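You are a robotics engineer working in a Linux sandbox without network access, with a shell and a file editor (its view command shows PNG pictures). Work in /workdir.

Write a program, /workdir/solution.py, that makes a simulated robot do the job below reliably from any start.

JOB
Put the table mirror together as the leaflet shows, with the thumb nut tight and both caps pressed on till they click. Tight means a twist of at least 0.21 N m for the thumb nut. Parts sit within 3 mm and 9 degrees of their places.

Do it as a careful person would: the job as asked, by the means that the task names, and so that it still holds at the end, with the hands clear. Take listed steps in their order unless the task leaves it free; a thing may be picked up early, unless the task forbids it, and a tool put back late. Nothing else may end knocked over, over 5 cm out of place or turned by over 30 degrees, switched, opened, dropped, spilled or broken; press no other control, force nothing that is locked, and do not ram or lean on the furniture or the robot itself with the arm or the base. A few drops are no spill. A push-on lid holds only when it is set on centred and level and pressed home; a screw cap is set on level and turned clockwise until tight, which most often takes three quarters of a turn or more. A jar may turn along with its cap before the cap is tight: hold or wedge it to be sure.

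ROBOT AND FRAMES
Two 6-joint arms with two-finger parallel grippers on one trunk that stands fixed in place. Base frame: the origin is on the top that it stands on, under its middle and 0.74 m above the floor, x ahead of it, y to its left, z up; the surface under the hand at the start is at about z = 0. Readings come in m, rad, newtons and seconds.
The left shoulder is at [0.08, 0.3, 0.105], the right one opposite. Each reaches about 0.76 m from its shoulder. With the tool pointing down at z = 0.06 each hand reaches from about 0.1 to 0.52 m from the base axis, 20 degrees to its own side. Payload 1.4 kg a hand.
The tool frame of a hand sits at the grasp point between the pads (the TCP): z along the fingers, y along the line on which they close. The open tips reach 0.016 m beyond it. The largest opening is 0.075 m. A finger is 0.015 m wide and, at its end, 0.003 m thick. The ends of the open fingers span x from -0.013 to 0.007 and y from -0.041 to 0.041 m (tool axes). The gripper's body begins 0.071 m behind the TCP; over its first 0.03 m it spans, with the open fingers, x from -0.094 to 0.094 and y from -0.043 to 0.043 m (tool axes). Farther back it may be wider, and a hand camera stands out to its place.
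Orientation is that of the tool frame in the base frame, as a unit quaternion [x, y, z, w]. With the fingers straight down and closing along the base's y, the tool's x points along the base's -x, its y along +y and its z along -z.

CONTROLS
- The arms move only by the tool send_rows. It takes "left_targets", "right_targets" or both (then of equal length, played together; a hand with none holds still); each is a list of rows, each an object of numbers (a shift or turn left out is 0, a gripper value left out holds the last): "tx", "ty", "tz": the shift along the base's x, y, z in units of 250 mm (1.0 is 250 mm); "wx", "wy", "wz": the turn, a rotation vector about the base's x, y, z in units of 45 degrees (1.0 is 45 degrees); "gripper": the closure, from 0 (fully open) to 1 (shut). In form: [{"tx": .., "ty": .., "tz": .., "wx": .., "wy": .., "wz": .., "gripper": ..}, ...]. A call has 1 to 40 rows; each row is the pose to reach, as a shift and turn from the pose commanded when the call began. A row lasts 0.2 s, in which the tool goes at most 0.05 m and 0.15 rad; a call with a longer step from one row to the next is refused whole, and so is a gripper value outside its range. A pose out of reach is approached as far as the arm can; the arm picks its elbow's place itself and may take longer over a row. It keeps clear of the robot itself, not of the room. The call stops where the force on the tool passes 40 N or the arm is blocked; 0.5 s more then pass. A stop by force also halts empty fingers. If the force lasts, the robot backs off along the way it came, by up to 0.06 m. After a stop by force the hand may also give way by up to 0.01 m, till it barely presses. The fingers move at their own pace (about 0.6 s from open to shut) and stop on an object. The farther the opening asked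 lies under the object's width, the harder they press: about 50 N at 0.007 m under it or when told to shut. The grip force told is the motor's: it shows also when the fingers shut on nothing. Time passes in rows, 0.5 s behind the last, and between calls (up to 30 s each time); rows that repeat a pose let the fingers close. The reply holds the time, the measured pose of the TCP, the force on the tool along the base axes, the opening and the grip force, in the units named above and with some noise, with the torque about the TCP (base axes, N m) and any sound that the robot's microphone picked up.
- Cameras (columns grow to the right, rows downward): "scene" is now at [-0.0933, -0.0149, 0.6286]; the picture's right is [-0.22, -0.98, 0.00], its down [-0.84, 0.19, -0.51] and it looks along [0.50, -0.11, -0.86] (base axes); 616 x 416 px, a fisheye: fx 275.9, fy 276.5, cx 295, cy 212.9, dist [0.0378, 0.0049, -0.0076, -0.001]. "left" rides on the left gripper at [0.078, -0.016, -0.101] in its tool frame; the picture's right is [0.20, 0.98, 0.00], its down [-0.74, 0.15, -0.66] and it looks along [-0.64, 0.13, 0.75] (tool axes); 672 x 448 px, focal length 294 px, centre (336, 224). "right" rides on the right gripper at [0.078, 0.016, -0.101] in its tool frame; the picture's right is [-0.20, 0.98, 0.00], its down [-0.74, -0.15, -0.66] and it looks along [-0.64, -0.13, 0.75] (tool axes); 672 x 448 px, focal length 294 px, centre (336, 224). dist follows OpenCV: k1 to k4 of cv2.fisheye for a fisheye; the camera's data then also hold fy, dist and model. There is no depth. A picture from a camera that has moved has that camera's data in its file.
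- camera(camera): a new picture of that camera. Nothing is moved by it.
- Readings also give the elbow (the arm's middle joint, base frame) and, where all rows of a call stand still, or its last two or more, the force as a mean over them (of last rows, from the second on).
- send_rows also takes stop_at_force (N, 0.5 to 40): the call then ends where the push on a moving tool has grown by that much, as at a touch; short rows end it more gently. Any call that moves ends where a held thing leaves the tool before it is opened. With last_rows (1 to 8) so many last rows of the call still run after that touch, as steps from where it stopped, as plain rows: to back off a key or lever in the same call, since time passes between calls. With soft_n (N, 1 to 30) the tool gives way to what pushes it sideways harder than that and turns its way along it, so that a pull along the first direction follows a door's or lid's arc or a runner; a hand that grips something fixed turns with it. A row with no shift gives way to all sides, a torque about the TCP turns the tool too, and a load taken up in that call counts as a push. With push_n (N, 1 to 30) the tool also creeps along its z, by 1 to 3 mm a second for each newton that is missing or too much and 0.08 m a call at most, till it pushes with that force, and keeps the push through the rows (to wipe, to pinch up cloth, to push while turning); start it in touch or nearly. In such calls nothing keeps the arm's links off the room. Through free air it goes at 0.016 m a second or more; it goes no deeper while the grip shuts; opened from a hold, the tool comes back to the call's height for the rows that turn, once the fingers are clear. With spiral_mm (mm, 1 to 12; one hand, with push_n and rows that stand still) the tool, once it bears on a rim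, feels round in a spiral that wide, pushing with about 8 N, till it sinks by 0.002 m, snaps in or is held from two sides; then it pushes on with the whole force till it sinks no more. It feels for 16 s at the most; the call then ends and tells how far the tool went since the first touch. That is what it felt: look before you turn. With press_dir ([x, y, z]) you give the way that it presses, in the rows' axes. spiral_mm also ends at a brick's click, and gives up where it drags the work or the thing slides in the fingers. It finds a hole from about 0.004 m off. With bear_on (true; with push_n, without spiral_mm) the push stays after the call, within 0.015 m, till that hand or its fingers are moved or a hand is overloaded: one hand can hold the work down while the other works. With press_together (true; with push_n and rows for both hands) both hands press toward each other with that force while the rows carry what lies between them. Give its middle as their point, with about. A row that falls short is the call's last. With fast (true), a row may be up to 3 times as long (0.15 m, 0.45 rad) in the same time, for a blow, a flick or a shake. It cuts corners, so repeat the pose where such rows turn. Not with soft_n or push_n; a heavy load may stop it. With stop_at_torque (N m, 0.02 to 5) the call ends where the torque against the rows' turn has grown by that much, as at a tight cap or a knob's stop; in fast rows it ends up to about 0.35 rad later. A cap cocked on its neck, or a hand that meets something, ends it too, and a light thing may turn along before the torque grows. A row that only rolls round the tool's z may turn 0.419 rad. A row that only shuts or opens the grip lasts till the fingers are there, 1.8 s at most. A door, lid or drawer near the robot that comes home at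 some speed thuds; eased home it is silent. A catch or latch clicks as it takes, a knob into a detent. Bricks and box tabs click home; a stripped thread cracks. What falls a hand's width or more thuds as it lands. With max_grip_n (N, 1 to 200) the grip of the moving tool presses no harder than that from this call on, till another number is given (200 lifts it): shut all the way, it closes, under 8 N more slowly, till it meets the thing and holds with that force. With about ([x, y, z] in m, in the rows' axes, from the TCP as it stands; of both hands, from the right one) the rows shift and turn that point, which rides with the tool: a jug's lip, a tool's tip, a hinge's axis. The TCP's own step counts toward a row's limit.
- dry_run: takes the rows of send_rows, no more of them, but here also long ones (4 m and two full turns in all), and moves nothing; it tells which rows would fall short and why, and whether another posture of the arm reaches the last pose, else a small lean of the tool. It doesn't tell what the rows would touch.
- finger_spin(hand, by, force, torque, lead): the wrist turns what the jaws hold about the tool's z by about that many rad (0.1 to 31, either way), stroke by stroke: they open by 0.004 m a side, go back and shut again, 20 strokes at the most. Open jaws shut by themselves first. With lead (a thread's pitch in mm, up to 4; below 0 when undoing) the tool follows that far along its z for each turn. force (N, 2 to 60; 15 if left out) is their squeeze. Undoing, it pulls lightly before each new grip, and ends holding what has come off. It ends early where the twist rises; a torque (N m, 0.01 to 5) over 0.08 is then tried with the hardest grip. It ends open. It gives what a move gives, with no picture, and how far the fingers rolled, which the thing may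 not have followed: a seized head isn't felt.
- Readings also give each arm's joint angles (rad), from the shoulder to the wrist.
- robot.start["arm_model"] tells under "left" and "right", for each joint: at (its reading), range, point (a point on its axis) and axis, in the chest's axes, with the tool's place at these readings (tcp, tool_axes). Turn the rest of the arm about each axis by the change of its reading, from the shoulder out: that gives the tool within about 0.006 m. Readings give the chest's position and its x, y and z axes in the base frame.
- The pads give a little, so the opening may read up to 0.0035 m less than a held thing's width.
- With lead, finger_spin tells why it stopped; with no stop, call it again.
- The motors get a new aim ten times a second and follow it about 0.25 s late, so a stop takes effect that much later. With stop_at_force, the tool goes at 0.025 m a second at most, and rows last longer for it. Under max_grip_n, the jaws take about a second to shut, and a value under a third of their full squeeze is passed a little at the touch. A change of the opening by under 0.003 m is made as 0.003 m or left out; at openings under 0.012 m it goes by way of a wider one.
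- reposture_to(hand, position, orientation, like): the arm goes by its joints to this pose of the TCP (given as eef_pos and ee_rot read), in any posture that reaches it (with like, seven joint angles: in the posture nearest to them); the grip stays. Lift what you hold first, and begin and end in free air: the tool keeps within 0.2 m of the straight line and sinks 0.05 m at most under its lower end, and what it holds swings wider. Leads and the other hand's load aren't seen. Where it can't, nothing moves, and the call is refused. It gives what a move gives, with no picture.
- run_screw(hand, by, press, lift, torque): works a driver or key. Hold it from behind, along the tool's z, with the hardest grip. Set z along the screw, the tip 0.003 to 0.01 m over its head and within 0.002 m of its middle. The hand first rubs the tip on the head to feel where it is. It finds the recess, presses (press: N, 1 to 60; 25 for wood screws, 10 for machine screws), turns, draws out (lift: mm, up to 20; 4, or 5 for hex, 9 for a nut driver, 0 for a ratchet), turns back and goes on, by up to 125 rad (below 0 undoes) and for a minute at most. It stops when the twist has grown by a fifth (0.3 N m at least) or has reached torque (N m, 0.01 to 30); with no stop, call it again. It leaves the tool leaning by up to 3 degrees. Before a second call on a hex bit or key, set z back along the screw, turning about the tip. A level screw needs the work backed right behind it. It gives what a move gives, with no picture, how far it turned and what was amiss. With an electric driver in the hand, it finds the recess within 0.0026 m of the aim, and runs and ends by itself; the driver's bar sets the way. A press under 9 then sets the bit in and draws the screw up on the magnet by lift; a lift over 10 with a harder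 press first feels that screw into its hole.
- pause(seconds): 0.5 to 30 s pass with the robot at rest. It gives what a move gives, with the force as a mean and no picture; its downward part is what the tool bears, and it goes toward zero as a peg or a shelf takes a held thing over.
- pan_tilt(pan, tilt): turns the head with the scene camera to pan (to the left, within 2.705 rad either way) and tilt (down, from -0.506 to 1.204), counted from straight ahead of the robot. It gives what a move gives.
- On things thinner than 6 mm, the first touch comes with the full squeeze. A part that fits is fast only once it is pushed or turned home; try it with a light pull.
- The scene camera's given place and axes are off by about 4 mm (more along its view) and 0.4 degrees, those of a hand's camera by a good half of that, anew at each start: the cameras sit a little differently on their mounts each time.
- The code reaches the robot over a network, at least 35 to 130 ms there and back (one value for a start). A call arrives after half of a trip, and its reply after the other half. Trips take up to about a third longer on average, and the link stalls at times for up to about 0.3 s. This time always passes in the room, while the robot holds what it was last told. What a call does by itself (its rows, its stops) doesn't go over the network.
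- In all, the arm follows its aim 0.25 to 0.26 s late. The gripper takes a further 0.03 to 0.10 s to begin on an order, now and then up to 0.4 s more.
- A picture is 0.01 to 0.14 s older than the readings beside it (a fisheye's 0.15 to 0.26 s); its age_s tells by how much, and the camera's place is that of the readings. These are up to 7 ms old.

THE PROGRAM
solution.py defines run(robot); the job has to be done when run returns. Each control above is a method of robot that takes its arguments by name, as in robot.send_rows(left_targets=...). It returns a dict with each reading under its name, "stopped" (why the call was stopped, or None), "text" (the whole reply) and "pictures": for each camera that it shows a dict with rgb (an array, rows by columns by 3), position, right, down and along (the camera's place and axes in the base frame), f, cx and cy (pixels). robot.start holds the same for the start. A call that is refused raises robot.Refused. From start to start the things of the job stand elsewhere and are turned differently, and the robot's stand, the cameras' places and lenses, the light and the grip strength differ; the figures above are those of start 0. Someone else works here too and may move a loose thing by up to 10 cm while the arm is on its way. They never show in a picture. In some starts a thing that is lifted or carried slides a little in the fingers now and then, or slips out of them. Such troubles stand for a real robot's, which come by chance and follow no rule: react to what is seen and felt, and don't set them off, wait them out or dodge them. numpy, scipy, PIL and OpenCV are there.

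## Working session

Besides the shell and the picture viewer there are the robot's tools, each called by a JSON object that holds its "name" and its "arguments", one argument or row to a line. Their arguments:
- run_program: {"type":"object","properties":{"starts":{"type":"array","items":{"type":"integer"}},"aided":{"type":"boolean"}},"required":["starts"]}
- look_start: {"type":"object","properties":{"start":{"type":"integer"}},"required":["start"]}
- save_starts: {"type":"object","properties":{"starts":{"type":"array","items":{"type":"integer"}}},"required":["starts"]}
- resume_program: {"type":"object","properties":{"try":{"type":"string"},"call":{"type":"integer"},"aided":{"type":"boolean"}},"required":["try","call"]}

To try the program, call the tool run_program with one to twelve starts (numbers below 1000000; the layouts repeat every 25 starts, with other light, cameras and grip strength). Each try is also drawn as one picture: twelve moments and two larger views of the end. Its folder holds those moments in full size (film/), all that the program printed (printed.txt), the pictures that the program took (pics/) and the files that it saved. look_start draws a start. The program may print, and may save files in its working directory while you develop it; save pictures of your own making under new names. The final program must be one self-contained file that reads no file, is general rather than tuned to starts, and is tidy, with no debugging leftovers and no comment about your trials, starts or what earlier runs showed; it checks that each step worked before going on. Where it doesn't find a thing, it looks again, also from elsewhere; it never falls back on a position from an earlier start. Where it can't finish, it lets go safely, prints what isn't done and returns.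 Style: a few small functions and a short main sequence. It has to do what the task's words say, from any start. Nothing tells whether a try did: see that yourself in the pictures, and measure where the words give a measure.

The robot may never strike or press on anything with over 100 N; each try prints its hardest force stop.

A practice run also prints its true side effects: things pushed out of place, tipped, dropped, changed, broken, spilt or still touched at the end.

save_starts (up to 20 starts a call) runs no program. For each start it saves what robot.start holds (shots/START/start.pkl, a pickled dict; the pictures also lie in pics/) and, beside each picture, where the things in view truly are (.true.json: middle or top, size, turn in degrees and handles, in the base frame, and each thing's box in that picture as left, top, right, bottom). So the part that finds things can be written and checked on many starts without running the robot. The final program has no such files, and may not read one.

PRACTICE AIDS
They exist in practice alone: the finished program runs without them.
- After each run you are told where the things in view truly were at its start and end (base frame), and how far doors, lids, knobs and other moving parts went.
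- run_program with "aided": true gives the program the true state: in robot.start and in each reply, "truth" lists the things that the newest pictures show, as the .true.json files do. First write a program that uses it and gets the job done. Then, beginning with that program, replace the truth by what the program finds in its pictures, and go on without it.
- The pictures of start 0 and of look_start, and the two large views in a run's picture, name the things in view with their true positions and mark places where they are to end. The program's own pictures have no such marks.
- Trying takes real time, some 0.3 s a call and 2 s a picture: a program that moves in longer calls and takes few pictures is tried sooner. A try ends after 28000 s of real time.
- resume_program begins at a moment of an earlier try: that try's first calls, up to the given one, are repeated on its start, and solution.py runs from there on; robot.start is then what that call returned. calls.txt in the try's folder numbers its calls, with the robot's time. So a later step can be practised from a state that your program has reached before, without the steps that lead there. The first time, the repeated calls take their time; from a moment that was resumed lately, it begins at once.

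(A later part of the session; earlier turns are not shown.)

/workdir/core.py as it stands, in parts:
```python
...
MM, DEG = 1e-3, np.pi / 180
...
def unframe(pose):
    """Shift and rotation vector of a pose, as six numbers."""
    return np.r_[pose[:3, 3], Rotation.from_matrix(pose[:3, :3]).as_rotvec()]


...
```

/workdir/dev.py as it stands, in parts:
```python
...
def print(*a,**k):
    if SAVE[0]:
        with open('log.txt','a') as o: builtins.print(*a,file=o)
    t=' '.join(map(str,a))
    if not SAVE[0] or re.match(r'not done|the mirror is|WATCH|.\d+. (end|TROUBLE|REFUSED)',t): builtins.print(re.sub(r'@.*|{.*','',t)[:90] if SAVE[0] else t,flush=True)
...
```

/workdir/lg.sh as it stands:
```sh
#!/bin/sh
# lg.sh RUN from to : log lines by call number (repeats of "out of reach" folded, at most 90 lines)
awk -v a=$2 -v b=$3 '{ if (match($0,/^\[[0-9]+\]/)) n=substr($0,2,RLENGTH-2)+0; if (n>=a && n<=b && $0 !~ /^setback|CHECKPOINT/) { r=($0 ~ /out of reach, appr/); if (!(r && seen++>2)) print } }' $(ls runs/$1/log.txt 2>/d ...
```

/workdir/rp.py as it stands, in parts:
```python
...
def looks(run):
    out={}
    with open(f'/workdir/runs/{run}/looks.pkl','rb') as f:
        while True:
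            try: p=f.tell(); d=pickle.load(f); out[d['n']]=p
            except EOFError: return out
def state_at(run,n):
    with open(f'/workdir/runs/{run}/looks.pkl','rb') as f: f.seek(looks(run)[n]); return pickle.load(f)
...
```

{"name": "run_program", "arguments": {
  "starts": [275,277,278,280,286,288,289,290,293,296,297,298]
}}

```text
start 275: the program ran to its end; ended at 895 s after 453 calls; force stops 0; side effects: none; picture: runs/034_start275/film.png
truly, at the start (base frame, m): mirror foot middle [0.185, -0.196, 0.044], turned -16.0 degrees; cream column middle [0.365, -0.129, 0.025], turned -31.0 degrees; crossbar middle [0.136, 0.051, 0.016], turned -50.0 degrees; forked post middle [0.243, 0.035, 0.059], turned -45.0 degrees; forked post middle [0.289, -0.012, 0.059], turned -45.0 degrees; round mirror middle [0.591, -0.314, 0.08], turned -45.0 degrees; thumb nut middle [0.469, -0.347, 0.008], turned -103.0 degrees; post cap middle [0.487, -0.452, 0.009], turned -33.0 degrees; post cap middle [0.393, -0.305, 0.009], turned -77.0 degrees; leaflet middle [0.563, 0.046, 0.133], turned -47.0 degrees
truly, at the end (base frame, m): mirror foot middle [0.14, -0.04, 0.044], turned -106.0 degrees; cream column middle [0.14, -0.04, 0.041], turned 142.0 degrees; crossbar middle [0.14, -0.04, 0.082], turned 78.0 degrees; forked post middle [0.157, 0.038, 0.127], turned -102.0 degrees; forked post middle [0.123, -0.118, 0.127], turned -102.0 degrees; round mirror middle [0.14, -0.04, 0.162], turned 78.0 degrees; thumb nut middle [0.14, -0.04, 0.083], turned 97.0 degrees; post cap middle [0.157, 0.038, 0.179], turned 78.0 degrees; post cap middle [0.123, -0.118, 0.179], turned -12.0 degrees; leaflet middle [0.563, 0.046, 0.133], turned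 -47.0 degrees
the mirror is assembled
[453] end 1454s cpu 121

start 277: the program ran to its end; ended at 840 s after 443 calls; force stops 0; side effects: none; picture: runs/034_start277/film.png
truly, at the start (base frame, m): mirror foot middle [0.428, -0.299, 0.044], turned -106.0 degrees; cream column middle [0.24, -0.042, 0.025], turned 159.0 degrees; crossbar middle [0.221, 0.217, 0.016], turned 149.0 degrees; forked post middle [0.243, 0.105, 0.059], turned -45.0 degrees; forked post middle [0.289, 0.059, 0.059], turned -45.0 degrees; round mirror middle [0.591, -0.243, 0.08], turned -45.0 degrees; thumb nut middle [0.335, -0.178, 0.008], turned -111.0 degrees; post cap middle [0.371, -0.069, 0.009], turned -74.0 degrees; post cap middle [0.542, -0.1, 0.009], turned 49.0 degrees; leaflet middle [0.58, 0.092, 0.133], turned -42.0 degrees
truly, at the end (base frame, m): mirror foot middle [0.14, 0.025, 0.044], turned 84.0 degrees; cream column middle [0.141, 0.024, 0.041], turned -178.0 degrees; crossbar middle [0.141, 0.024, 0.082], turned 84.0 degrees; forked post middle [0.132, -0.055, 0.127], turned -96.0 degrees; forked post middle [0.149, 0.104, 0.127], turned -96.0 degrees; round mirror middle [0.141, 0.024, 0.162], turned 84.0 degrees; thumb nut middle [0.14, 0.025, 0.083], turned 0.0 degrees; post cap middle [0.149, 0.104, 0.179], turned -96.0 degrees; post cap middle [0.132, -0.055, 0.179], turned 84.0 degrees
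the mirror is assembled
[443] end 1371s cpu 105

start 278: the program ran to its end; ended at 896 s after 488 calls; force stops 0; side effects: none; picture: runs/034_start278/film.png
truly, at the start (base frame, m): mirror foot middle [0.345, -0.085, 0.044], turned 178.0 degrees; cream column middle [0.247, -0.16, 0.025], turned 121.0 degrees; crossbar middle [0.082, -0.091, 0.016], turned -117.0 degrees; forked post middle [0.172, 0.105, 0.059], turned -45.0 degrees; forked post middle [0.218, 0.059, 0.059], turned -45.0 degrees; round mirror middle [0.52, -0.243, 0.08], turned -45.0 degrees; thumb nut middle [0.52, -0.142, 0.008], turned -158.0 degrees; post cap middle [0.266, -0.218, 0.009], turned 152.0 degrees; post cap middle [0.307, -0.262, 0.009], turned 76.0 degrees; leaflet middle [0.573, 0.022, 0.133], turned -51.0 degrees
truly, at the end (base frame, m): mirror foot middle [0.129, -0.045, 0.044], turned 90.0 degrees; cream column middle [0.129, -0.045, 0.041], turned 85.0 degrees; crossbar middle [0.129, -0.045, 0.082], turned -98.0 degrees; forked post middle [0.14, 0.034, 0.127], turned -98.0 degrees; forked post middle [0.118, -0.124, 0.127], turned -98.0 degrees; round mirror middle [0.129, -0.045, 0.162], turned 82.0 degrees; thumb nut middle [0.129, -0.045, 0.083], turned 144.0 degrees; post cap middle [0.14, 0.034, 0.179], turned 172.0 degrees; post cap middle [0.118, -0.124, 0.179], turned 172.0 degrees
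the mirror is assembled
[488] end 1451s cpu 125

start 280: the program ran to its end; ended at 932 s after 473 calls; force stops 0; side effects: none; picture: runs/034_start280/film.png
truly, at the start (base frame, m): mirror foot middle [0.315, 0.068, 0.044], turned 157.0 degrees; cream column middle [0.457, 0.033, 0.025], turned 91.0 degrees; crossbar middle [0.21, 0.377, 0.016], turned 160.0 degrees; forked post middle [0.391, 0.253, 0.059], turned -90.0 degrees; forked post middle [0.396, 0.187, 0.059], turned -90.0 degrees; round mirror middle [0.396, -0.24, 0.08], turned -90.0 degrees; thumb nut middle [0.348, -0.072, 0.008], turned 11.0 degrees; post cap middle [0.323, -0.126, 0.009], turned -134.0 degrees; post cap middle [0.194, 0.116, 0.009], turned -33.0 degrees; leaflet middle [0.636, 0.029, 0.133], turned -92.0 degrees
truly, at the end (base frame, m): mirror foot middle [0.144, 0.018, 0.044], turned 87.0 degrees; cream column middle [0.144, 0.018, 0.041], turned 60.0 degrees; crossbar middle [0.144, 0.018, 0.082], turned 86.0 degrees; forked post middle [0.138, -0.061, 0.127], turned -94.0 degrees; forked post middle [0.149, 0.098, 0.127], turned -94.0 degrees; round mirror middle [0.144, 0.018, 0.162], turned -94.0 degrees; thumb nut middle [0.144, 0.018, 0.083], turned -117.0 degrees; post cap middle [0.138, -0.061, 0.179], turned -94.0 degrees; post cap middle [0.149, 0.098, 0.179], turned -4.0 degrees
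[182] TROUBLE the nut does not go into its place 
[381] TROUBLE no free way to the mirror 
the mirror is assembled
[473] end 1510s cpu 100

start 286: the program ran to its end; ended at 789 s after 401 calls; force stops 0; side effects: none; picture: runs/034_start286/film.png
truly, at the start (base frame, m): mirror foot middle [0.285, 0.089, 0.044], turned -1.0 degrees; cream column middle [0.43, 0.354, 0.025], turned -113.0 degrees; crossbar middle [0.142, 0.237, 0.016], turned -94.0 degrees; forked post middle [0.391, 0.253, 0.059], turned -90.0 degrees; forked post middle [0.396, 0.187, 0.059], turned -90.0 degrees; round mirror middle [0.396, -0.24, 0.08], turned -90.0 degrees; thumb nut middle [0.37, -0.043, 0.008], turned 14.0 degrees; post cap middle [0.44, 0.068, 0.009], turned 123.0 degrees; post cap middle [0.333, -0.207, 0.009], turned -22.0 degrees; leaflet middle [0.59, 0.02, 0.133], turned -93.0 degrees
truly, at the end (base frame, m): mirror foot middle [0.142, 0.025, 0.044], turned 85.0 degrees; cream column middle [0.142, 0.025, 0.041], turned 151.0 degrees; crossbar middle [0.142, 0.025, 0.082], turned 85.0 degrees; forked post middle [0.148, 0.104, 0.127], turned -94.0 degrees; forked post middle [0.136, -0.055, 0.127], turned -95.0 degrees; round mirror middle [0.142, 0.024, 0.162], turned -95.0 degrees; thumb nut middle [0.142, 0.025, 0.083], turned -163.0 degrees; post cap middle [0.148, 0.104, 0.179], turned 86.0 degrees; post cap middle [0.136, -0.055, 0.179], turned -5.0 degrees
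the mirror is assembled
[401] end 1205s cpu 88

start 288: the program ran to its end; ended at 986 s after 472 calls; force stops 0; side effects: none; picture: runs/034_start288/film.png
truly, at the start (base frame, m): mirror foot middle [0.412, -0.072, 0.044], turned -73.0 degrees; cream column middle [0.229, -0.012, 0.025], turned 54.0 degrees; crossbar middle [0.224, -0.181, 0.016], turned -12.0 degrees; forked post middle [0.243, 0.105, 0.059], turned -45.0 degrees; forked post middle [0.289, 0.059, 0.059], turned -45.0 degrees; round mirror middle [0.591, -0.243, 0.08], turned -45.0 degrees; thumb nut middle [0.385, -0.479, 0.008], turned 69.0 degrees; post cap middle [0.545, -0.282, 0.009], turned -78.0 degrees; post cap middle [0.507, -0.469, 0.009], turned -72.0 degrees; leaflet middle [0.564, 0.121, 0.133], turned -47.0 degrees
truly, at the end (base frame, m): mirror foot middle [0.149, -0.042, 0.044], turned 77.0 degrees; cream column middle [0.149, -0.041, 0.041], turned 72.0 degrees; crossbar middle [0.149, -0.042, 0.082], turned 77.0 degrees; forked post middle [0.167, 0.036, 0.127], turned -103.0 degrees; forked post middle [0.132, -0.12, 0.127], turned -103.0 degrees; round mirror middle [0.149, -0.042, 0.162], turned 77.0 degrees; thumb nut middle [0.149, -0.042, 0.083], turned 7.0 degrees; post cap middle [0.132, -0.12, 0.179], turned -13.0 degrees; post cap middle [0.167, 0.036, 0.179], turned -13.0 degrees; leaflet middle [0.564, 0.121, 0.133], turned -47.0 degrees
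the mirror is assembled
[472] end 1515s cpu 133

start 289: the program ran to its end; ended at 1324 s after 576 calls; force stops 0; side effects: none; picture: runs/034_start289/film.png
truly, at the start (base frame, m): mirror foot middle [0.38, -0.141, 0.044], turned 89.0 degrees; cream column middle [0.203, -0.088, 0.025], turned -103.0 degrees; crossbar middle [0.216, 0.032, 0.016], turned -36.0 degrees; forked post middle [0.278, 0.07, 0.059], turned -45.0 degrees; forked post middle [0.325, 0.023, 0.059], turned -45.0 degrees; round mirror middle [0.626, -0.279, 0.08], turned -45.0 degrees; thumb nut middle [0.486, -0.252, 0.008], turned 161.0 degrees; post cap middle [0.416, -0.291, 0.009], turned -132.0 degrees; post cap middle [0.719, -0.267, 0.009], turned 65.0 degrees; leaflet middle [0.572, 0.101, 0.133], turned -47.0 degrees
truly, at the end (base frame, m): mirror foot middle [0.141, -0.017, 0.044], turned 91.0 degrees; cream column middle [0.142, -0.017, 0.041], turned -112.0 degrees; crossbar middle [0.142, -0.017, 0.082], turned -89.0 degrees; forked post middle [0.141, 0.063, 0.127], turned -89.0 degrees; forked post middle [0.321, -0.164, 0.008], turned -15.0 degrees; round mirror middle [0.264, -0.035, 0.01], turned 87.0 degrees; thumb nut middle [0.141, -0.017, 0.083], turned -157.0 degrees; post cap middle [0.244, -0.216, 0.009], turned -180.0 degrees; post cap middle [0.719, -0.267, 0.009], turned 65.0 degrees; leaflet middle [0.572, 0.101, 0.133], turned -47.0 degrees
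[47] TROUBLE not found: cap 2 
[413] TROUBLE the mirror does not go into its place 
[417] TROUBLE the crossbar is not where it should be 
[465] TROUBLE the mirror is out of reach 
[477] TROUBLE the foot has slipped out of the fingers 
[506] TROUBLE no free way to the mirror 
[543] TROUBLE the post 1 is not where it should be 
[571] TROUBLE the seat of the post 1 is out of reach 
[572] TROUBLE the seat of the post 1 is out of reach 
[573] TROUBLE the seat of the post 1 is out of reach 
[574] TROUBLE the seat of the post 1 is out of reach 
[575] TROUBLE the seat of the post 1 is out of reach 
not done: post 1, cap 1, cap 2
[576] end 2033s cpu 265

start 290: the program ran to its end; ended at 886 s after 439 calls; force stops 0; side effects: none; picture: runs/034_start290/film.png
truly, at the start (base frame, m): mirror foot middle [0.35, -0.192, 0.044], turned -124.0 degrees; cream column middle [0.519, -0.12, 0.025], turned -30.0 degrees; crossbar middle [0.41, 0.0, 0.016], turned -27.0 degrees; forked post middle [0.243, 0.035, 0.059], turned -45.0 degrees; forked post middle [0.289, -0.012, 0.059], turned -45.0 degrees; round mirror middle [0.591, -0.314, 0.08], turned -45.0 degrees; thumb nut middle [0.422, -0.399, 0.008], turned 79.0 degrees; post cap middle [0.553, -0.393, 0.009], turned -180.0 degrees; post cap middle [0.309, -0.326, 0.009], turned 23.0 degrees; leaflet middle [0.619, 0.007, 0.133], turned -45.0 degrees
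truly, at the end (base frame, m): mirror foot middle [0.145, -0.026, 0.044], turned 86.0 degrees; cream column middle [0.145, -0.025, 0.041], turned 31.0 degrees; crossbar middle [0.145, -0.025, 0.082], turned -94.0 degrees; forked post middle [0.151, 0.054, 0.127], turned -94.0 degrees; forked post middle [0.139, -0.105, 0.127], turned -94.0 degrees; round mirror middle [0.145, -0.026, 0.162], turned 86.0 degrees; thumb nut middle [0.145, -0.026, 0.083], turned 154.0 degrees; post cap middle [0.139, -0.105, 0.179], turned -94.0 degrees; post cap middle [0.151, 0.054, 0.179], turned 86.0 degrees
the mirror is assembled
[439] end 1347s cpu 105

start 293: the program ran to its end; ended at 836 s after 423 calls; force stops 0; side effects: none; picture: runs/034_start293/film.png
truly, at the start (base frame, m): mirror foot middle [0.372, 0.048, 0.044], turned -29.0 degrees; cream column middle [0.206, -0.071, 0.025], turned 61.0 degrees; crossbar middle [0.085, -0.177, 0.016], turned 177.0 degrees; forked post middle [0.147, 0.096, 0.059], turned 0.0 degrees; forked post middle [0.213, 0.096, 0.059], turned 0.0 degrees; round mirror middle [0.64, 0.096, 0.08], turned 0.0 degrees; thumb nut middle [0.348, -0.126, 0.008], turned 166.0 degrees; post cap middle [0.549, -0.025, 0.009], turned 65.0 degrees; post cap middle [0.519, 0.145, 0.009], turned 130.0 degrees; leaflet middle [0.521, 0.324, 0.133], turned 3.0 degrees
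truly, at the end (base frame, m): mirror foot middle [0.117, -0.066, 0.044], turned 80.0 degrees; cream column middle [0.117, -0.066, 0.041], turned 26.0 degrees; crossbar middle [0.117, -0.067, 0.082], turned -99.0 degrees; forked post middle [0.129, 0.012, 0.127], turned -99.0 degrees; forked post middle [0.105, -0.145, 0.127], turned -99.0 degrees; round mirror middle [0.117, -0.066, 0.162], turned -99.0 degrees; thumb nut middle [0.117, -0.066, 0.083], turned -25.0 degrees; post cap middle [0.105, -0.145, 0.179], turned 81.0 degrees; post cap middle [0.129, 0.012, 0.179], turned -9.0 degrees; leaflet middle [0.521, 0.324, 0.133], turned 3.0 degrees
the mirror is assembled
[423] end 1304s cpu 106

start 296: the program ran to its end; ended at 818 s after 399 calls; force stops 0; side effects: none; picture: runs/034_start296/film.png
truly, at the start (base frame, m): mirror foot middle [0.31, -0.101, 0.044], turned 140.0 degrees; cream column middle [0.442, -0.025, 0.025], turned -140.0 degrees; crossbar middle [0.239, 0.196, 0.016], turned 69.0 degrees; forked post middle [0.396, 0.153, 0.059], turned -90.0 degrees; forked post middle [0.396, 0.087, 0.059], turned -90.0 degrees; round mirror middle [0.396, -0.34, 0.08], turned -90.0 degrees; thumb nut middle [0.447, -0.206, 0.008], turned -148.0 degrees; post cap middle [0.185, -0.06, 0.009], turned 29.0 degrees; leaflet middle [0.624, -0.094, 0.133], turned -90.0 degrees
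truly, at the end (base frame, m): mirror foot middle [0.286, 0.003, 0.044], turned 86.0 degrees; cream column middle [0.287, 0.004, 0.041], turned -115.0 degrees; crossbar middle [0.286, 0.003, 0.082], turned 85.0 degrees; forked post middle [0.279, -0.076, 0.127], turned -95.0 degrees; forked post middle [0.294, 0.083, 0.127], turned -95.0 degrees; round mirror middle [0.286, 0.003, 0.162], turned 85.0 degrees; thumb nut middle [0.286, 0.003, 0.083], turned 32.0 degrees; post cap middle [0.279, -0.076, 0.179], turned -4.0 degrees; post cap middle [0.294, 0.083, 0.179], turned -5.0 degrees
the mirror is assembled
[399] end 1323s cpu 109

start 297: the program ran to its end; ended at 801 s after 414 calls; force stops 0; side effects: none; picture: runs/034_start297/film.png
truly, at the start (base frame, m): mirror foot middle [0.185, -0.148, 0.044], turned -178.0 degrees; cream column middle [0.362, -0.146, 0.025], turned -38.0 degrees; crossbar middle [0.076, 0.124, 0.016], turned 152.0 degrees; forked post middle [0.172, 0.035, 0.059], turned -45.0 degrees; forked post middle [0.218, -0.012, 0.059], turned -45.0 degrees; round mirror middle [0.52, -0.314, 0.08], turned -45.0 degrees; thumb nut middle [0.437, -0.324, 0.008], turned -172.0 degrees; post cap middle [0.408, -0.174, 0.009], turned -75.0 degrees; post cap middle [0.389, -0.371, 0.009], turned -13.0 degrees; leaflet middle [0.534, 0.003, 0.133], turned -45.0 degrees
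truly, at the end (base frame, m): mirror foot middle [0.117, -0.062, 0.044], turned -88.0 degrees; cream column middle [0.117, -0.062, 0.041], turned -5.0 degrees; crossbar middle [0.117, -0.062, 0.082], turned 91.0 degrees; forked post middle [0.115, 0.018, 0.127], turned -89.0 degrees; forked post middle [0.119, -0.142, 0.127], turned -89.0 degrees; round mirror middle [0.117, -0.062, 0.162], turned 91.0 degrees; thumb nut middle [0.117, -0.062, 0.083], turned -80.0 degrees; post cap middle [0.115, 0.018, 0.179], turned -89.0 degrees; post cap middle [0.119, -0.142, 0.179], turned 91.0 degrees; leaflet middle [0.534, 0.003, 0.133], turned -45.0 degrees
the mirror is assembled
[414] end 1266s cpu 104

start 298: the program ran to its end; ended at 785 s after 397 calls; force stops 0; side effects: none; picture: runs/034_start298/film.png
truly, at the start (base frame, m): mirror foot middle [0.32, -0.06, 0.044], turned -5.0 degrees; cream column middle [0.455, -0.198, 0.025], turned 93.0 degrees; crossbar middle [0.386, 0.285, 0.016], turned -149.0 degrees; forked post middle [0.396, 0.153, 0.059], turned -90.0 degrees; forked post middle [0.396, 0.087, 0.059], turned -90.0 degrees; round mirror middle [0.396, -0.34, 0.08], turned -90.0 degrees; thumb nut middle [0.235, -0.232, 0.008], turned 40.0 degrees; post cap middle [0.353, -0.182, 0.009], turned -163.0 degrees; post cap middle [0.232, -0.439, 0.009], turned 123.0 degrees
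truly, at the end (base frame, m): mirror foot middle [0.129, 0.002, 0.044], turned -91.0 degrees; cream column middle [0.13, 0.002, 0.041], turned 92.0 degrees; crossbar middle [0.129, 0.002, 0.082], turned 89.0 degrees; forked post middle [0.128, -0.078, 0.127], turned -90.0 degrees; forked post middle [0.13, 0.082, 0.127], turned -91.0 degrees; round mirror middle [0.129, 0.002, 0.162], turned 89.0 degrees; thumb nut middle [0.129, 0.002, 0.083], turned 25.0 degrees; post cap middle [0.13, 0.082, 0.179], turned 179.0 degrees; post cap middle [0.128, -0.078, 0.179], turned -90.0 degrees; leaflet middle [0.618, -0.141, 0.133], turned -89.0 degrees
the mirror is assembled
[397] end 1225s cpu 89
```

```bash
cd /workdir; ls runs/034_start278 | grep -v ck_; cat /tmp/mock1.txt | tail -n +17 | cut -c1-200; ./lg.sh 034_start278 100 300 170 150 | grep -v "steered"| head -120
```

```text
calls.txt
film
film.png
log.txt
looks.pkl
pics
printed.txt
solution.py
16 28s 414 MB 9 219 [120 -60  90] 21.7 21.7|foo0|stay 20.6 20.6|col15|cro40|halfway|cro12|nut0|nut0|stay 12.0 12.0|pos115|pos225|stay 8.5 8.5|mir25|cap130|out|cap230|out
17 43s 417 MB 9 212 [200 -60 -90] 28.7 28.5|foo0|stay 27.1 27.1|col15|cro0|halfway|cro12|nut20|nut0|stay 14.3 14.3|pos115|pos215|stay 11.0 11.0|mir40|cap130|out|cap215|halfway|cap222|out
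18 24s 420 MB 9 206 [120 -60 -90] 23.2 22.6|foo20|stay 20.9 20.9|col15|cro0|nut0|nut0|stay 12.4 12.4|pos125|pos215|stay 9.3 9.3|mir45|cap130|out|cap222|out
19 23s 422 MB 9 193 [140 -40  90] 21.7 21.7|foo0|stay 20.4 20.4|col15|cro12|nut20|nut0|stay 11.7 11.7|pos115|pos225|stay 8.5 8.5|mir40|cap138|out|cap230|out
20 113s 425 MB 9 189 [200  60 -90] 20.0 17.5|foo0|stay 16.3 16.3|col15|cro12|nut0|nut0|stay 11.3 11.3|pos115|pos215|stay 7.9 7.9|mir25|cap122|out|cap230|out
21 76s 427 MB 9 193 [140  40  90] 18.3 18.3|foo0|stay 16.9 16.9|col15|cro12|nut0|nut0|stay 12.2 12.2|pos115|pos215|stay 8.9 8.9|mir25|cap145|out|cap222|out
22 72s 430 MB 9 191 [ 260 -120   75] 20.6 18.1|foo0|stay 17.1 17.1|col15|cro24|nut0|nut0|stay 12.1 12.1|pos115|pos215|stay 8.9 8.9|mir25|cap138|out|cap230|out
23 81s 430 MB 9 193 [140   0  90] 16.9 16.9|foo0|stay 15.5 15.5|col15|cro12|nut0|nut0|stay 11.0 11.0|pos115|pos215|stay 7.6 7.6|mir25|cap130|out|cap222|out
24 40s 430 MB 9 193 [140 -40  90] 17.5 17.5|foo0|stay 15.9 15.9|col15|cro12|nut0|nut0|stay 11.3 11.3|pos115|pos225|stay 8.1 8.1|mir40|cap122|out|cap230|out
[101] look r cro 93/184 foo 92/235 hol 89/88 pos1 70/45 col 80/62 cap2 91/12 | 
[103] look r cro 85/118 foo 74>2mm>85/238 hol 95/70 col 99/63 | 
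[105] look r cro 88/138 foo 79/241 hol 99/67 col 98/37 | 
[105] at crossbar pitch 12 roll 0 up -1.0
[108] look r cro 91/83 foo 81/224 hol 99/51 col 84/84 | 
[108] in hand crossbar [-0.3 -0.0 -0.8 -0.1 0.3 0.4] w22.4
[110] look r cro 92/57 foo 99/141 hol 94/78 pos2 74/35 col 99/52 | 
[115] look r cro 91/51 foo 99/170 hol 95/76 col 99/63 | 
[118] look r cro 92/48 foo 99/172 hol 95/75 pos1 87/17 col 98/59 | 
[123] lowered crossbar [0.5 0.6 0.5 0.0 0.3 -0.3]
[126] look r cro 95/93 foo 99/248 hol 92/57 pos1 80/98 col 99/47 | 
[126] released crossbar foot [-0.4 -0.2 0.3 1.3 -0.6 -0.6]
done: crossbar
[127] look s foo 70/63 cro 73/76 hol 96/88 pos2 94/39 pos1 78/37 col 98/18 cap2 98/29 | 
[127] choice right 0 3.8
[127] choice right 22 7.6
[129] look r rac 98/108 nut 85/135 | 
[131] look r rac 86/85 mir 99/16 nut 87/206 | 
[134] look r rac 82/87 mir 94/19 nut 86/201 | 
[136] look r rac 74/87 mir 98/18 nut 84/203 | 
[137] at nut pitch 30 roll 0 up -0.9
[140] look r rac 87/127 mir 90/45 nut 81/158 | 
[140] in hand nut [-0.3 0.5 -0.3 4.1 -0.2 6.8] w28.4
[140] halfway [260.0 -300.0 0.0 0.0 0.0 0.0] [260.0 -300.0 0.0 0.0 0.0 0.0]
[142] look r foo 73>1mm>91/186 !cro 55/158 p0.9 nut 84/155 mir 99/34 cap2 84/110 col 87/119 | 
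[144] look r foo 91/169 rac 88/99 !cro 48/100 p0.8 nut 89/153 cap1 96/66 cap2 89/112 col 84/108 | 
[148] lowered nut [-1.1 -1.8 -0.1 -0.0 0.1 -0.7]
[151] look r foo 92/199 !cro 39/164 p0.8 nut 88/178 cap1 96/88 cap2 86/59 col 77/93 | 
[151] released nut None [-0.3 -2.2 -0.0 0.0 -0.0 1.4]
[151] choice right 0 1.4
[153] look r foo 63/195 rac 87/17 cap1 96/115 cap2 99/22 nut 95/197 col 81/79 | 
[155] look r foo 76>1mm>90/175 nut 92/231 cap1 95/110 col 99/33 | 
[157] look r foo 86/158 nut 89/232 cap1 96/109 col 99/14 | 
[157] at nut pitch 0 roll 0 up -1.0
[160] look r foo 77/191 nut 78/173 cap1 96/101 cap2 98/60 col 76/51 | 
[160] in hand nut [-1.0 -0.1 -0.8 0.2 -0.7 -0.1] w28.1
[162] look r !cro 61/49 p0.8 foo 97/233 col 95/39 nut 83/169 cap2 97/61 cap1 95/26 | 
[166] look r !cro 64/54 p0.9 foo 98/274 col 94/44 nut 88/170 cap2 96/61 cap1 85/35 | 
[170] lowered nut [0.2 -0.6 5.7 -0.4 0.3 0.2]
[173] look r !cro 60/49 p1.0 foo 97/242 col 98/38 nut 95/194 cap2 96/76 cap1 94/59 | 
[173] released nut foot [-0.0 -0.4 -0.9 0.6 -0.9 0.8]
[175] look r cro 90/80 foo 97/234 hol 96/60 pos1 90/73 pos2 81/108 col 99/29 nut 97/196 | 
[177] look r cro 86/76 foo 81/288 hol 94/102 pos1 89/83 pos2 77/82 col 99/50 nut 91/232 | 
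[179] look r cro 79/80 foo 74/150 hol 94/102 pos1 91/80 pos2 79/88 col 99/49 nut 95/234 | 
[179] at nut pitch 1 roll -1 up -1.0
[183] stroke -182 z5.8 M 0.09
[184] look r cro 95/71 foo 98/276 hol 72/52 pos1 99/43 col 99/57 nut 96/238 cap2 76/30 cap1 84/26 | 
[189] stroke -180 z5.0 M 0.04
[194] stroke -180 z4.5 M 0.04
[199] stroke -180 z4.0 M 0.04
[200] look r cro 94/76 foo 98/275 hol 79/55 pos1 99/45 col 99/58 nut 97/237 cap2 83/19 cap1 85/14 | 
[205] stroke -180 z3.4 M 0.05
[210] stroke -180 z2.9 M 0.06
[215] stroke -180 z2.4 M 0.08
[216] look r cro 94/74 foo 95/277 hol 76/55 pos1 99/40 col 99/60 nut 95/240 cap2 74/24 cap1 80/16 | 
[221] stroke -181 z2.0 M 0.0
[226] stroke -179 z1.5 M 0.04
[237] stroke -180 z1.0 M 0.04 0.09 0.06 0.07 0.05 0.04 0.05
[238] look r cro 90/76 foo 95/275 hol 75/52 pos1 99/38 col 99/53 nut 90/235 cap2 80/26 cap1 94/19 | 
[249] stroke -181 z0.5 M 0.09 0.08 0.07 0.1 0.08 0.06 0.08
[260] stroke -179 z0.0 M 0.05 0.07 0.07 0.03 0.12 0.1 0.2
[261] look r cro 92/85 foo 98/283 hol 74/56 pos1 99/62 col 99/64 nut 92/233 cap2 81/22 cap1 85/14 | 
[293] stroke -43 z0.0 M 0.02 0.03 0.06 0.02 0.05 -0.03 0.1 0.1 0.07 0.05 0.1 0.11 0.1 0.14 0.13 0.15 0.13 0.16 0.18 0.2 0.19 0.24 0.24 0.27 0.31 0.29 0.31 0.36 0.41
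[296] look r cro 97/97 foo 99/274 hol 92/98 pos1 97/90 pos2 91/105 col 99/42 nut 94/196 cap2 88/91 cap1 94/91 | 
done: nut
[297] look s foo 70/65 !cro 59/68 p0.9 hol 94/89 pos2 94/38 pos1 81/37 col 94/15 cap2 99/39 cap1 88/35 nut 75/49 | 
[297] site [140.0 -40.0 0.0 -0.0 -0.0 -90.0] 5 6s 15.1 13.1
[297] choice right 5 1.6
[299] look r cro 94/86 foo 99/275 hol 96/106 pos1 97/141 col 99/43 nut 94/197 cap2 96/30 | 
```

View /workdir/runs/034_start278/film.png

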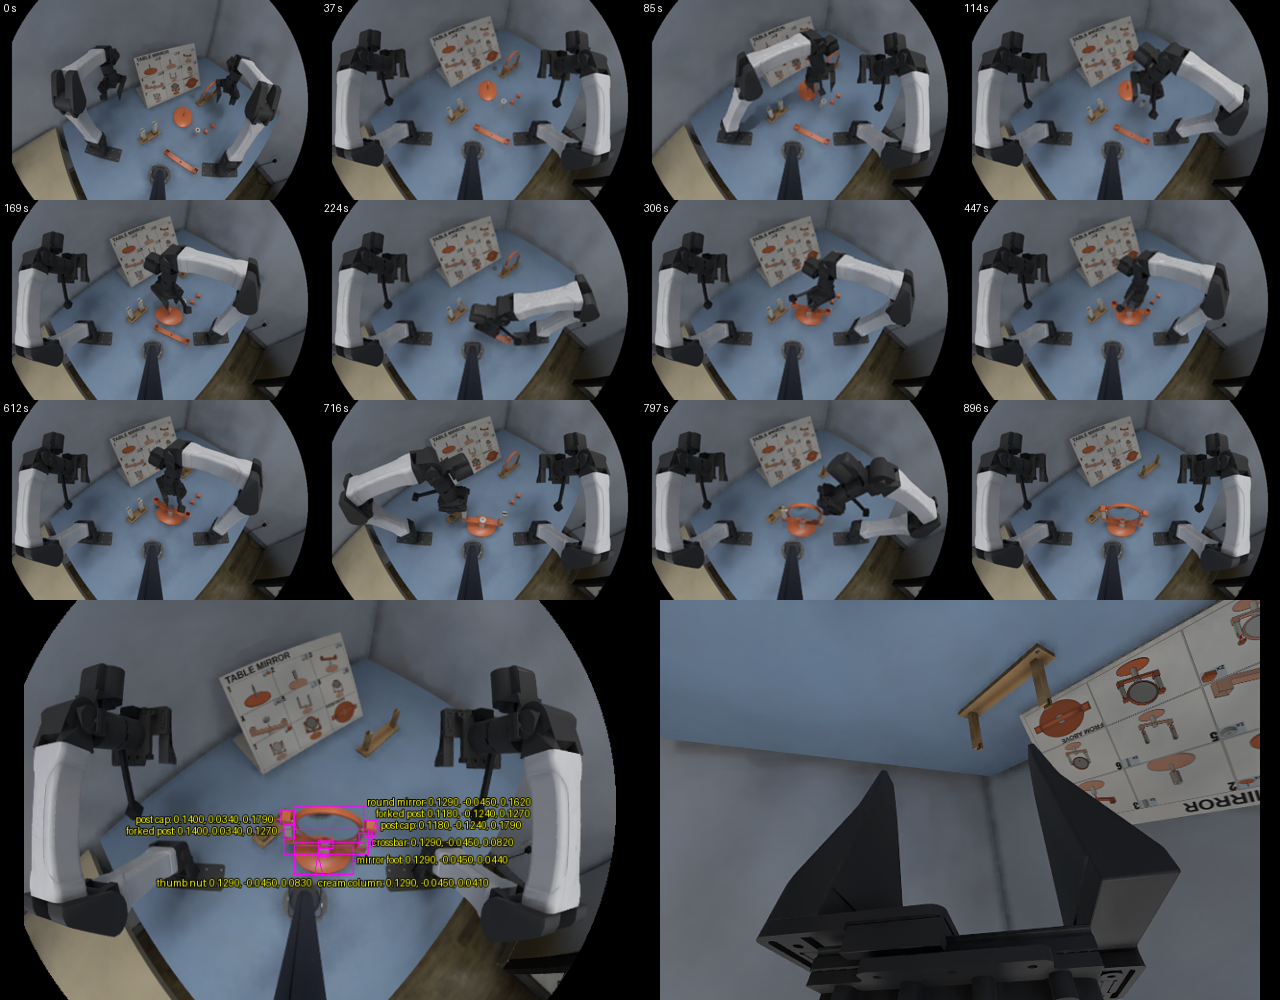

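```bash
cd /workdir && export OMP_NUM_THREADS=1 && cat > t_yaw.py <<'E'
from rp import *
import glob
for d in sorted(glob.glob(sys.argv[1])):
    run=d[5:]; out=[]; last=None
    for n in looks(run):
        s=state_at(run,n); val,par=s['b'][:2]
        if par['crossbar']!='foot': continue
        y=(unframe(val['crossbar'])[5]/DEG+90)%180-90; tag=len(s['w']['done'])
        if last is None or abs(y-last[0])>1.0 or tag!=last[1] and tag in(3,4,5): out.append(f'{n}:{tag}:{y:.1f}'); last=y,tag
    builtins.print(run,' '.join(out),f'END {y:.1f}')
E
timeout 550 python t_yaw.py 'runs/03[34]_*'
```

```text
033_start251 137:2:0.0 138:3:0.1 269:3:-3.6 270:4:-7.4 315:5:-6.8 322:5:-7.9 END -7.5
033_start254 122:2:0.0 123:3:0.9 258:3:2.7 259:4:5.1 304:5:5.7 352:7:2.4 354:7:4.7 358:7:7.1 END 6.4
033_start256 150:2:0.0 151:3:0.5 277:4:-0.3 310:5:0.5 408:7:-2.4 410:7:0.2 420:7:-0.9 END -0.1
033_start257 129:2:0.0 130:3:-0.2 256:4:-4.8 289:5:-4.6 337:7:-1.4 339:7:-4.5 341:7:-5.8 445:8:-4.7 END -5.1
033_start258 131:2:0.0 132:3:-0.7 269:4:-1.2 296:5:-0.7 END -1.2
033_start259 127:2:0.0 128:3:-0.7 262:4:-0.9 285:5:-0.5 467:8:-1.9 469:8:-0.5 END -0.1
033_start260 124:2:0.0 125:3:1.5 179:3:0.2 261:4:0.5 290:5:0.4 END 0.3
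033_start262 131:2:0.0 132:3:-0.3 259:3:5.2 273:3:3.0 286:3:5.5 295:3:2.7 310:4:5.4 350:4:0.9 352:4:5.2 361:5:5.3 END 5.4
033_start264 123:2:0.0 124:3:0.9 269:4:0.2 293:5:0.3 340:7:-1.1 354:7:0.3 END 0.7
033_start266 143:2:0.0 144:3:-0.2 283:4:-1.1 307:5:-1.2 END -1.2
033_start267 177:2:0.0 178:3:-0.8 310:4:-0.9 334:5:-1.0 413:8:-3.1 530:8:-0.6 532:8:-2.4 END -1.8
033_start271 144:2:0.0 145:3:-0.2 305:3:2.6 306:4:5.7 335:5:5.6 352:5:0.3 354:5:5.5 END 5.4
034_start275 127:2:0.0 128:3:-0.3 255:3:2.2 256:4:3.6 305:5:3.5 360:7:0.4 362:7:2.8 374:7:3.9 383:7:-0.1 385:7:1.7 387:7:4.3 END 4.4
034_start277 124:2:0.0 125:3:0.8 266:4:-1.0 292:5:-0.5 323:6:0.5 373:7:-0.5 END -0.6
034_start278 126:2:0.0 127:3:-0.1 296:3:-4.3 297:4:-7.4 341:5:-7.9 436:7:-1.7 451:8:-3.7 469:8:-6.5 END -7.4
034_start280 126:2:0.0 127:3:-1.0 330:4:-1.4 352:5:-1.5 END -1.3
034_start286 116:2:0.0 117:3:0.2 251:4:-0.5 279:5:-0.2 END -0.2
034_start288 163:2:0.0 164:3:0.4 293:4:0.3 323:5:0.3 437:8:-0.8 453:8:0.3 END 0.4
034_start289 156:2:0.0 157:3:-0.1 290:4:-0.2 327:5:-0.0 417:6:1.9 427:6:0.7 536:7:2.6 544:7:0.1 END -0.7
034_start290 131:2:0.0 132:3:0.6 273:4:-0.6 297:5:-0.6 END -0.7
034_start293 108:2:0.0 109:3:0.3 268:4:1.5 294:5:1.7 END 1.4
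034_start296 118:2:0.0 119:3:-0.5 244:4:-0.8 281:5:-1.3 331:7:-0.0 339:7:1.6 344:7:-0.5 391:8:-1.5 END -1.5
034_start297 126:2:0.0 127:3:-0.2 271:4:-0.8 292:5:-0.8 END -0.9
034_start298 123:2:0.0 124:3:0.7 252:4:0.3 276:5:0.5 END 0.2
```

```bash
cd /workdir && for d in runs/03[34]_*; do echo "${d#runs/}" $(grep -h "stroke" $d/log.txt | tail -n 2 | sed 's/stroke//; s/ 0\./ ./g; s/ -0\./ -./g'); done | cut -c1-260
```

```text
033_start251 [247] -25 z0.0 M .2 [266] -15 z0.0 M .02 .01 .02 .05 .04 .03 .01 .2 .24 .28 .28 .32 .29 .37 .36 .41
033_start254 [240] -49 z0.0 M .14 .33 [255] -8 z0.1 M .04 .04 .02 .04 .04 .02 .09 .23 .21 .28 .33 .38
033_start256 [257] -50 z0.4 M .09 .28 [273] -9 z0.0 M .02 .0 .05 .06 .02 .03 -.11 .21 .28 .34 .35 .38 .43
033_start257 [238] -101 z-0.0 M .07 .15 .19 .34 [252] -5 z0.6 M .03 .06 .05 .06 .07 .01 .21 .34 .37 .5
033_start258 [246] -29 z0.0 M .2 [265] -15 z0.2 M .02 .02 .05 .06 .03 .04 -.09 .22 .24 .26 .28 .3 .35 .36 .37 .4
033_start259 [239] -50 z0.6 M .14 .34 [258] -15 z0.7 M .03 .06 .01 .01 .05 .03 -.09 .24 .31 .36 .27 .2 .19 .3 .3 .43
033_start260 [238] -25 z0.2 M .22 [257] -15 z0.0 M .04 .07 .06 .05 .04 .04 -.07 .19 .2 .24 .25 .28 .32 .34 .38 .42
033_start262 [294] -3 z0.0 M -.25 [306] -1 z0.0 M .03 .05 .02 .04 .06 .05 -.05 .22 .44
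033_start264 [251] -74 z0.0 M .06 .11 .24 [265] -6 z0.3 M .01 .03 .07 .06 .0 -.04 .25 .31 .35 .4
033_start266 [267] -108 z0.1 M .07 .07 .19 .18 -.13 [279] -1 z0.0 M .02 .02 .01 .03 .05 -.06 .28 .38
033_start267 [291] -50 z-0.0 M .14 .23 [306] -8 z0.4 M .01 .04 -.01 .05 .04 .01 -.07 .2 .13 .2 .3 .39
033_start271 [288] -76 z0.1 M .13 .13 .25 [302] -5 z0.1 M .03 -.01 .02 .01 .02 .02 -.07 .21 .3 .33 .41
034_start275 [238] -50 z0.2 M .11 .23 [252] -6 z0.3 M .02 .02 .03 .03 .04 .05 -.02 .27 .32 .31 .38
034_start277 [247] -25 z0.2 M .35 [262] -7 z0.0 M .05 .04 .03 .04 .04 .05 .01 .23 .29 .3 .38 .4
034_start278 [260] -179 z0.0 M .05 .07 .07 .03 .12 .1 .2 [293] -43 z0.0 M .02 .03 .06 .02 .05 -.03 .1 .1 .07 .05 .1 .11 .1 .14 .13 .15 .13 .16 .18 .2 .19 .24 .24 .27 .31 .29 .31 .36 .41
034_start280 [305] -25 z0.5 M .21 [326] -19 z0.2 M .04 .01 .01 .03 .06 .02 -.07 .12 .16 .23 .22 .21 .26 .3 .33 .35 .37 .41
034_start286 [231] -50 z0.4 M .08 .23 [247] -10 z0.4 M .03 .06 .04 .05 .03 .02 .05 .26 .27 .3 .33 .3 .4
034_start288 [277] -73 z0.0 M .05 .1 -.06 [289] -1 z0.2 M .04 .0 .0 .06 .05 -.04 .32 .45
034_start289 [274] -97 z0.3 M .06 .09 .09 .01 [286] -1 z0.4 M .03 .02 .05 .02 .02 .04 .24 .4
034_start290 [249] -24 z0.0 M -.03 [269] -18 z0.0 M .08 .01 .05 .05 .03 .04 -.05 .15 .19 .19 .22 .24 .26 .25 .32 .34 .39
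034_start293 [250] -23 z0.2 M .36 [264] -5 z0.5 M .04 .05 .02 .04 .06 -.09 .25 .37 .38 .43
034_start296 [228] -44 z0.4 M .13 -.06 [240] -1 z0.3 M .03 .02 .03 .02 .04 -.1 .27 .4
034_start297 [251] -74 z0.0 M .05 .12 .24 [267] -9 z0.2 M .05 .03 .05 .03 .03 .03 .21 .29 .32 .34 .35 .4
034_start298 [236] -49 z0.4 M .15 .26 [248] -2 z0.2 M .01 .04 .05 .04 .04 .0 .09 .3 .38
```

```bash
cd /workdir && ./lg.sh 034_start289 318 480 165 170 | grep -v "^\[[0-9]*\] \(choice\|guess\)"
```

```text
[318] steered post 1 [0.5 0.5 -0.3 0.2 -0.0 0.4] 12 calls
[323] lowered post 1 [1.0 -0.4 0.1 -0.4 -0.4 -0.2]
[326] look l cro 97/118 foo 99/63 pos1 81/116 nut 89/240 | 
[326] released post 1 crossbar [-0.1 0.4 -0.7 0.1 -0.2 -0.6]
done: post 1
[327] look s foo 85/76 cro 70/60 rac 74>1mm>86/106 hol 96/37 mir 75/69 col 99/16 nut 82/41 | 
[329] look l foo 65/163 pos2 83/103 hol 94/90 col 95/55 | 
[331] look l pos2 93/164 hol 95/93 foo 75/40 | 
[333] look l pos2 93/167 hol 98/94 foo 89/38 | 
[333] steered left [-0.0 0.9 -1.1 -0.3 -0.1 -0.0] 3 calls
[333] at post 2 pitch 15 roll 0 up -1.0
[336] look l pos2 95/145 foo 78/50 hol 96/157 | 
[336] in hand post 2 [0.1 0.0 0.6 0.0 -0.7 0.0] w15.2
[338] look l pos2 93/144 foo 99/232 hol 90/114 col 71/34 nut 86/44 | 
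[341] look l pos2 94/145 foo 99/237 hol 92/86 col 80/37 nut 80/31 | 
[343] look l pos2 94/141 foo 96/231 hol 93/109 !col 65/38 p0.0 nut 93/32 | 
[343] steered post 2 [0.5 0.4 -0.8 0.1 -0.1 0.3] 6 calls
[348] lowered post 2 [1.0 0.7 1.2 -0.1 -0.3 -0.1]
[351] look l pos2 91/99 foo 94/176 cro 95/41 hol 89/100 pos1 87/153 col 81/33 nut 85/40 | 
[351] released post 2 crossbar [0.0 0.5 0.3 -0.4 0.4 -0.6]
done: post 2
[352] look s foo 87/93 cro 86/65 !pos2 30/30 p0.9 pos1 77/40 rac 74>1mm>83/108 mir 78/69 nut 90/51 cap1 99/33 | 
[352] site stay 3 5s 13.7 13.7
[355] look r rac 97/137 mir 70>0mm>84/170 cap2 90/95 | 
[357] look r rac 83/141 mir 90/157 cap2 91/139 | 
[359] look r rac 88/157 mir 91/147 cap2 95/130 | 
[359] steered right [1.2 0.7 -0.7 -0.1 -0.1 -0.2] 3 calls
[359] at mirror pitch 45 roll 0 up -0.7
[362] look r rac 93/111 mir 90/105 cap2 94/132 | 
[362] in hand mirror [-1.1 0.1 1.1 0.1 0.2 -0.1] w11.8
[364] look r mir 56>4mm>90/90 pos1 79/58 cro 99/61 pos2 83/142 hol 93/143 | 
[367] look r pos1 91/118 mir 80/93 cro 93/58 pos2 90/125 hol 89/128 | 
[369] look r pos1 83/101 mir 92/92 cro 99/51 pos2 89/143 hol 90/121 | 
[369] steered mirror [0.2 0.4 -1.1 -0.0 0.2 0.1] 6 calls
[373] lowered mirror [6.1 -1.4 23.9 -1.4 -3.4 -0.1]
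[374] send_rows  the right tool went since the first touch: [0.0004, -0.0014, -0.0013]
[375] look r pos1 96/164 cro 99/15 mir 93/78 pos2 97/184 hol 37>2mm>72/59 | 
[377] look r pos1 91/161 cro 99/27 mir 94/82 pos2 98/158 hol 86/143 | 
[382] look r pos1 75/112 mir 94/92 cro 95/45 pos2 84/144 hol 90/115 | 
[384] look r pos1 76/111 mir 84/84 cro 99/44 pos2 84/145 hol 89/111 | 
[385] steered mirror [-0.6 0.0 -0.3 0.1 0.1 -0.1] 9 calls
[389] lowered mirror [5.5 -2.7 20.8 -1.6 -2.8 0.0]
[390] send_rows  the right tool went since the first touch: [-0.0063, 0.0001, -0.0053]
[391] look r pos1 94/174 mir 97/131 pos2 99/168 !hol 14/35 p1.0 | 
[393] look r pos1 81/156 mir 96/68 pos2 96/161 !hol 38/49 p1.0 | 
[400] look r !pos1 38/124 p0.5 mir 90/87 cro 69>1mm>93/42 pos2 75/51 hol 80/119 | 
[402] look r pos1 80/92 mir 86/84 pos2 76/149 hol 89/73 | 
[407] look r pos1 85/113 mir 69/95 cro 78/32 pos2 70/144 hol 90/103 | 
[407] steered mirror [-0.2 0.6 0.6 -0.0 -0.2 -0.1] 15 calls
[410] lowered mirror [2.6 -5.4 22.2 -1.2 -1.3 -0.5]
[411] send_rows  the right tool went since the first touch: [-0.0034, 0.0075, -0.0055]
[412] look r pos1 82/152 mir 99/152 pos2 96/110 !hol 3/64 p1.0 | 
[413] TROUBLE the mirror does not go into its place @ fit_part>insert
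[414] look s foo 85/70 cro 88/64 !pos2 22/34 p0.8 !mir 19/61 p0.6 rac 75>1mm>84/140 hol 88/94 col 99/16 !nut 47/41 p0.3 | 
[414] NO ROUTE, rising
[416] send_rows  heard: thud
[417] look r !pos1 9/72 p1.0 mir 85/105 !cro 5/43 p0.0 !pos2 10/102 p0.4 !hol 26/100 p0.7 | 
[417] TROUBLE the crossbar is not where it should be @ fit_part>insert>steer>look
[418] look s !foo 10/92 p0.0 !cro 0/65 p0.0 !mir 28/91 p0.4 !pos2 10/60 p0.0 !pos1 2/30 p0.1 rac 76/96 hol 84/93 !nut 15/50 p0.0 | 
[421] look l hol 96/99 foo 92/140 | 
[422] look s foo 92/75 pos2 82/44 rac 82/144 cro 85/53 hol 66>1mm>76/70 !pos1 8/49 p0.1 mir 98/80 col 98/16 nut 76/45 cap1 99/33 | 
[424] look l foo 91/169 hol 93/110 cro 91/91 !pos1 0/114 p0.0 col 94/44 nut 97/61 | 
[427] look r rac 87/58 mir 82/123 cap2 97/54 | 
[434] look r rac 86/110 mir 82/111 cap2 95/101 | 
[437] steered mirror [0.4 0.1 0.4 0.1 -0.1 -0.4] 11 calls
[440] lowered mirror [1.8 1.8 13.6 0.4 -0.4 0.1]
[441] send_rows STOP the right tool went since the first touch: [0.0138, 0.0104, -0.0212] | stopped in row 3 (right hand): it sank and bears again, or is held from t
[442] look r rac 89/144 mir 94/123 cap2 97/93 | 
[444] look r rac 68>1mm>79/118 mir 93/124 cap2 95/83 | 
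[448] look r rac 68>1mm>87/115 mir 71>1mm>85/104 cap2 96/79 | 
[451] look r rac 86/106 mir 88/106 cap2 94/87 | 
[456] steered mirror [-0.1 0.0 -1.0 0.0 0.2 -0.1] 13 calls
[460] lowered mirror [-1.4 -0.6 12.1 -0.6 -1.1 0.6]
[461] send_rows STOP the right tool went since the first touch: [0.0051, -0.0052, -0.0114] | stopped in row 3 (right hand): it sank and bears again, or is held from 
[462] look r rac 85/138 mir 90/104 cap2 97/137 | 
[465] look r rac 91/24 mir 43>2mm>70/121 | 
[465] released mirror rack [0.5 0.1 -0.0 1.3 -0.0 0.9]
[465] TROUBLE the mirror is out of reach @ fit_part>fetch>pick><genexpr>>choices
[466] look s foo 88/74 pos2 86/46 rac 76>1mm>85/99 cro 83/54 hol 89/91 !pos1 10/51 p0.1 mir 70/57 col 97/16 nut 73/44 cap1 99/33 | 
[466] site [140.0 -20.0 0.0 -0.0 -0.0 -90.0] 3 4s inf 14.6
[469] look r foo 98/254 cro 95/84 !pos1 15/117 p0.0 pos2 82/78 hol 94/92 col 97/41 nut 92/171 | 
[471] look r cro 93/89 !pos1 3/70 p0.2 foo 95/285 pos2 80/36 hol 94/70 col 99/69 nut 75/227 | 
[475] look r cro 94/93 !pos1 0/139 p0.2 foo 92/289 hol 93/72 col 99/69 nut 83/225 | 
[475] steered right [0.7 1.0 0.8 -0.2 0.2 0.1] 5 calls
[475] at foot pitch -0 roll -0 up -1.0
[477] send_rows STOP stopped in row 6 (right hand): the held thing left the tool; the commanded pose is now the measured one
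[477] TROUBLE the foot has slipped out of the fingers @ place_foot>pick>glide>follow>send>command
[480] look s rac 73>1mm>89/107 hol 90/91 mir 72/73 cap1 99/33 foo 89/63 | 
```

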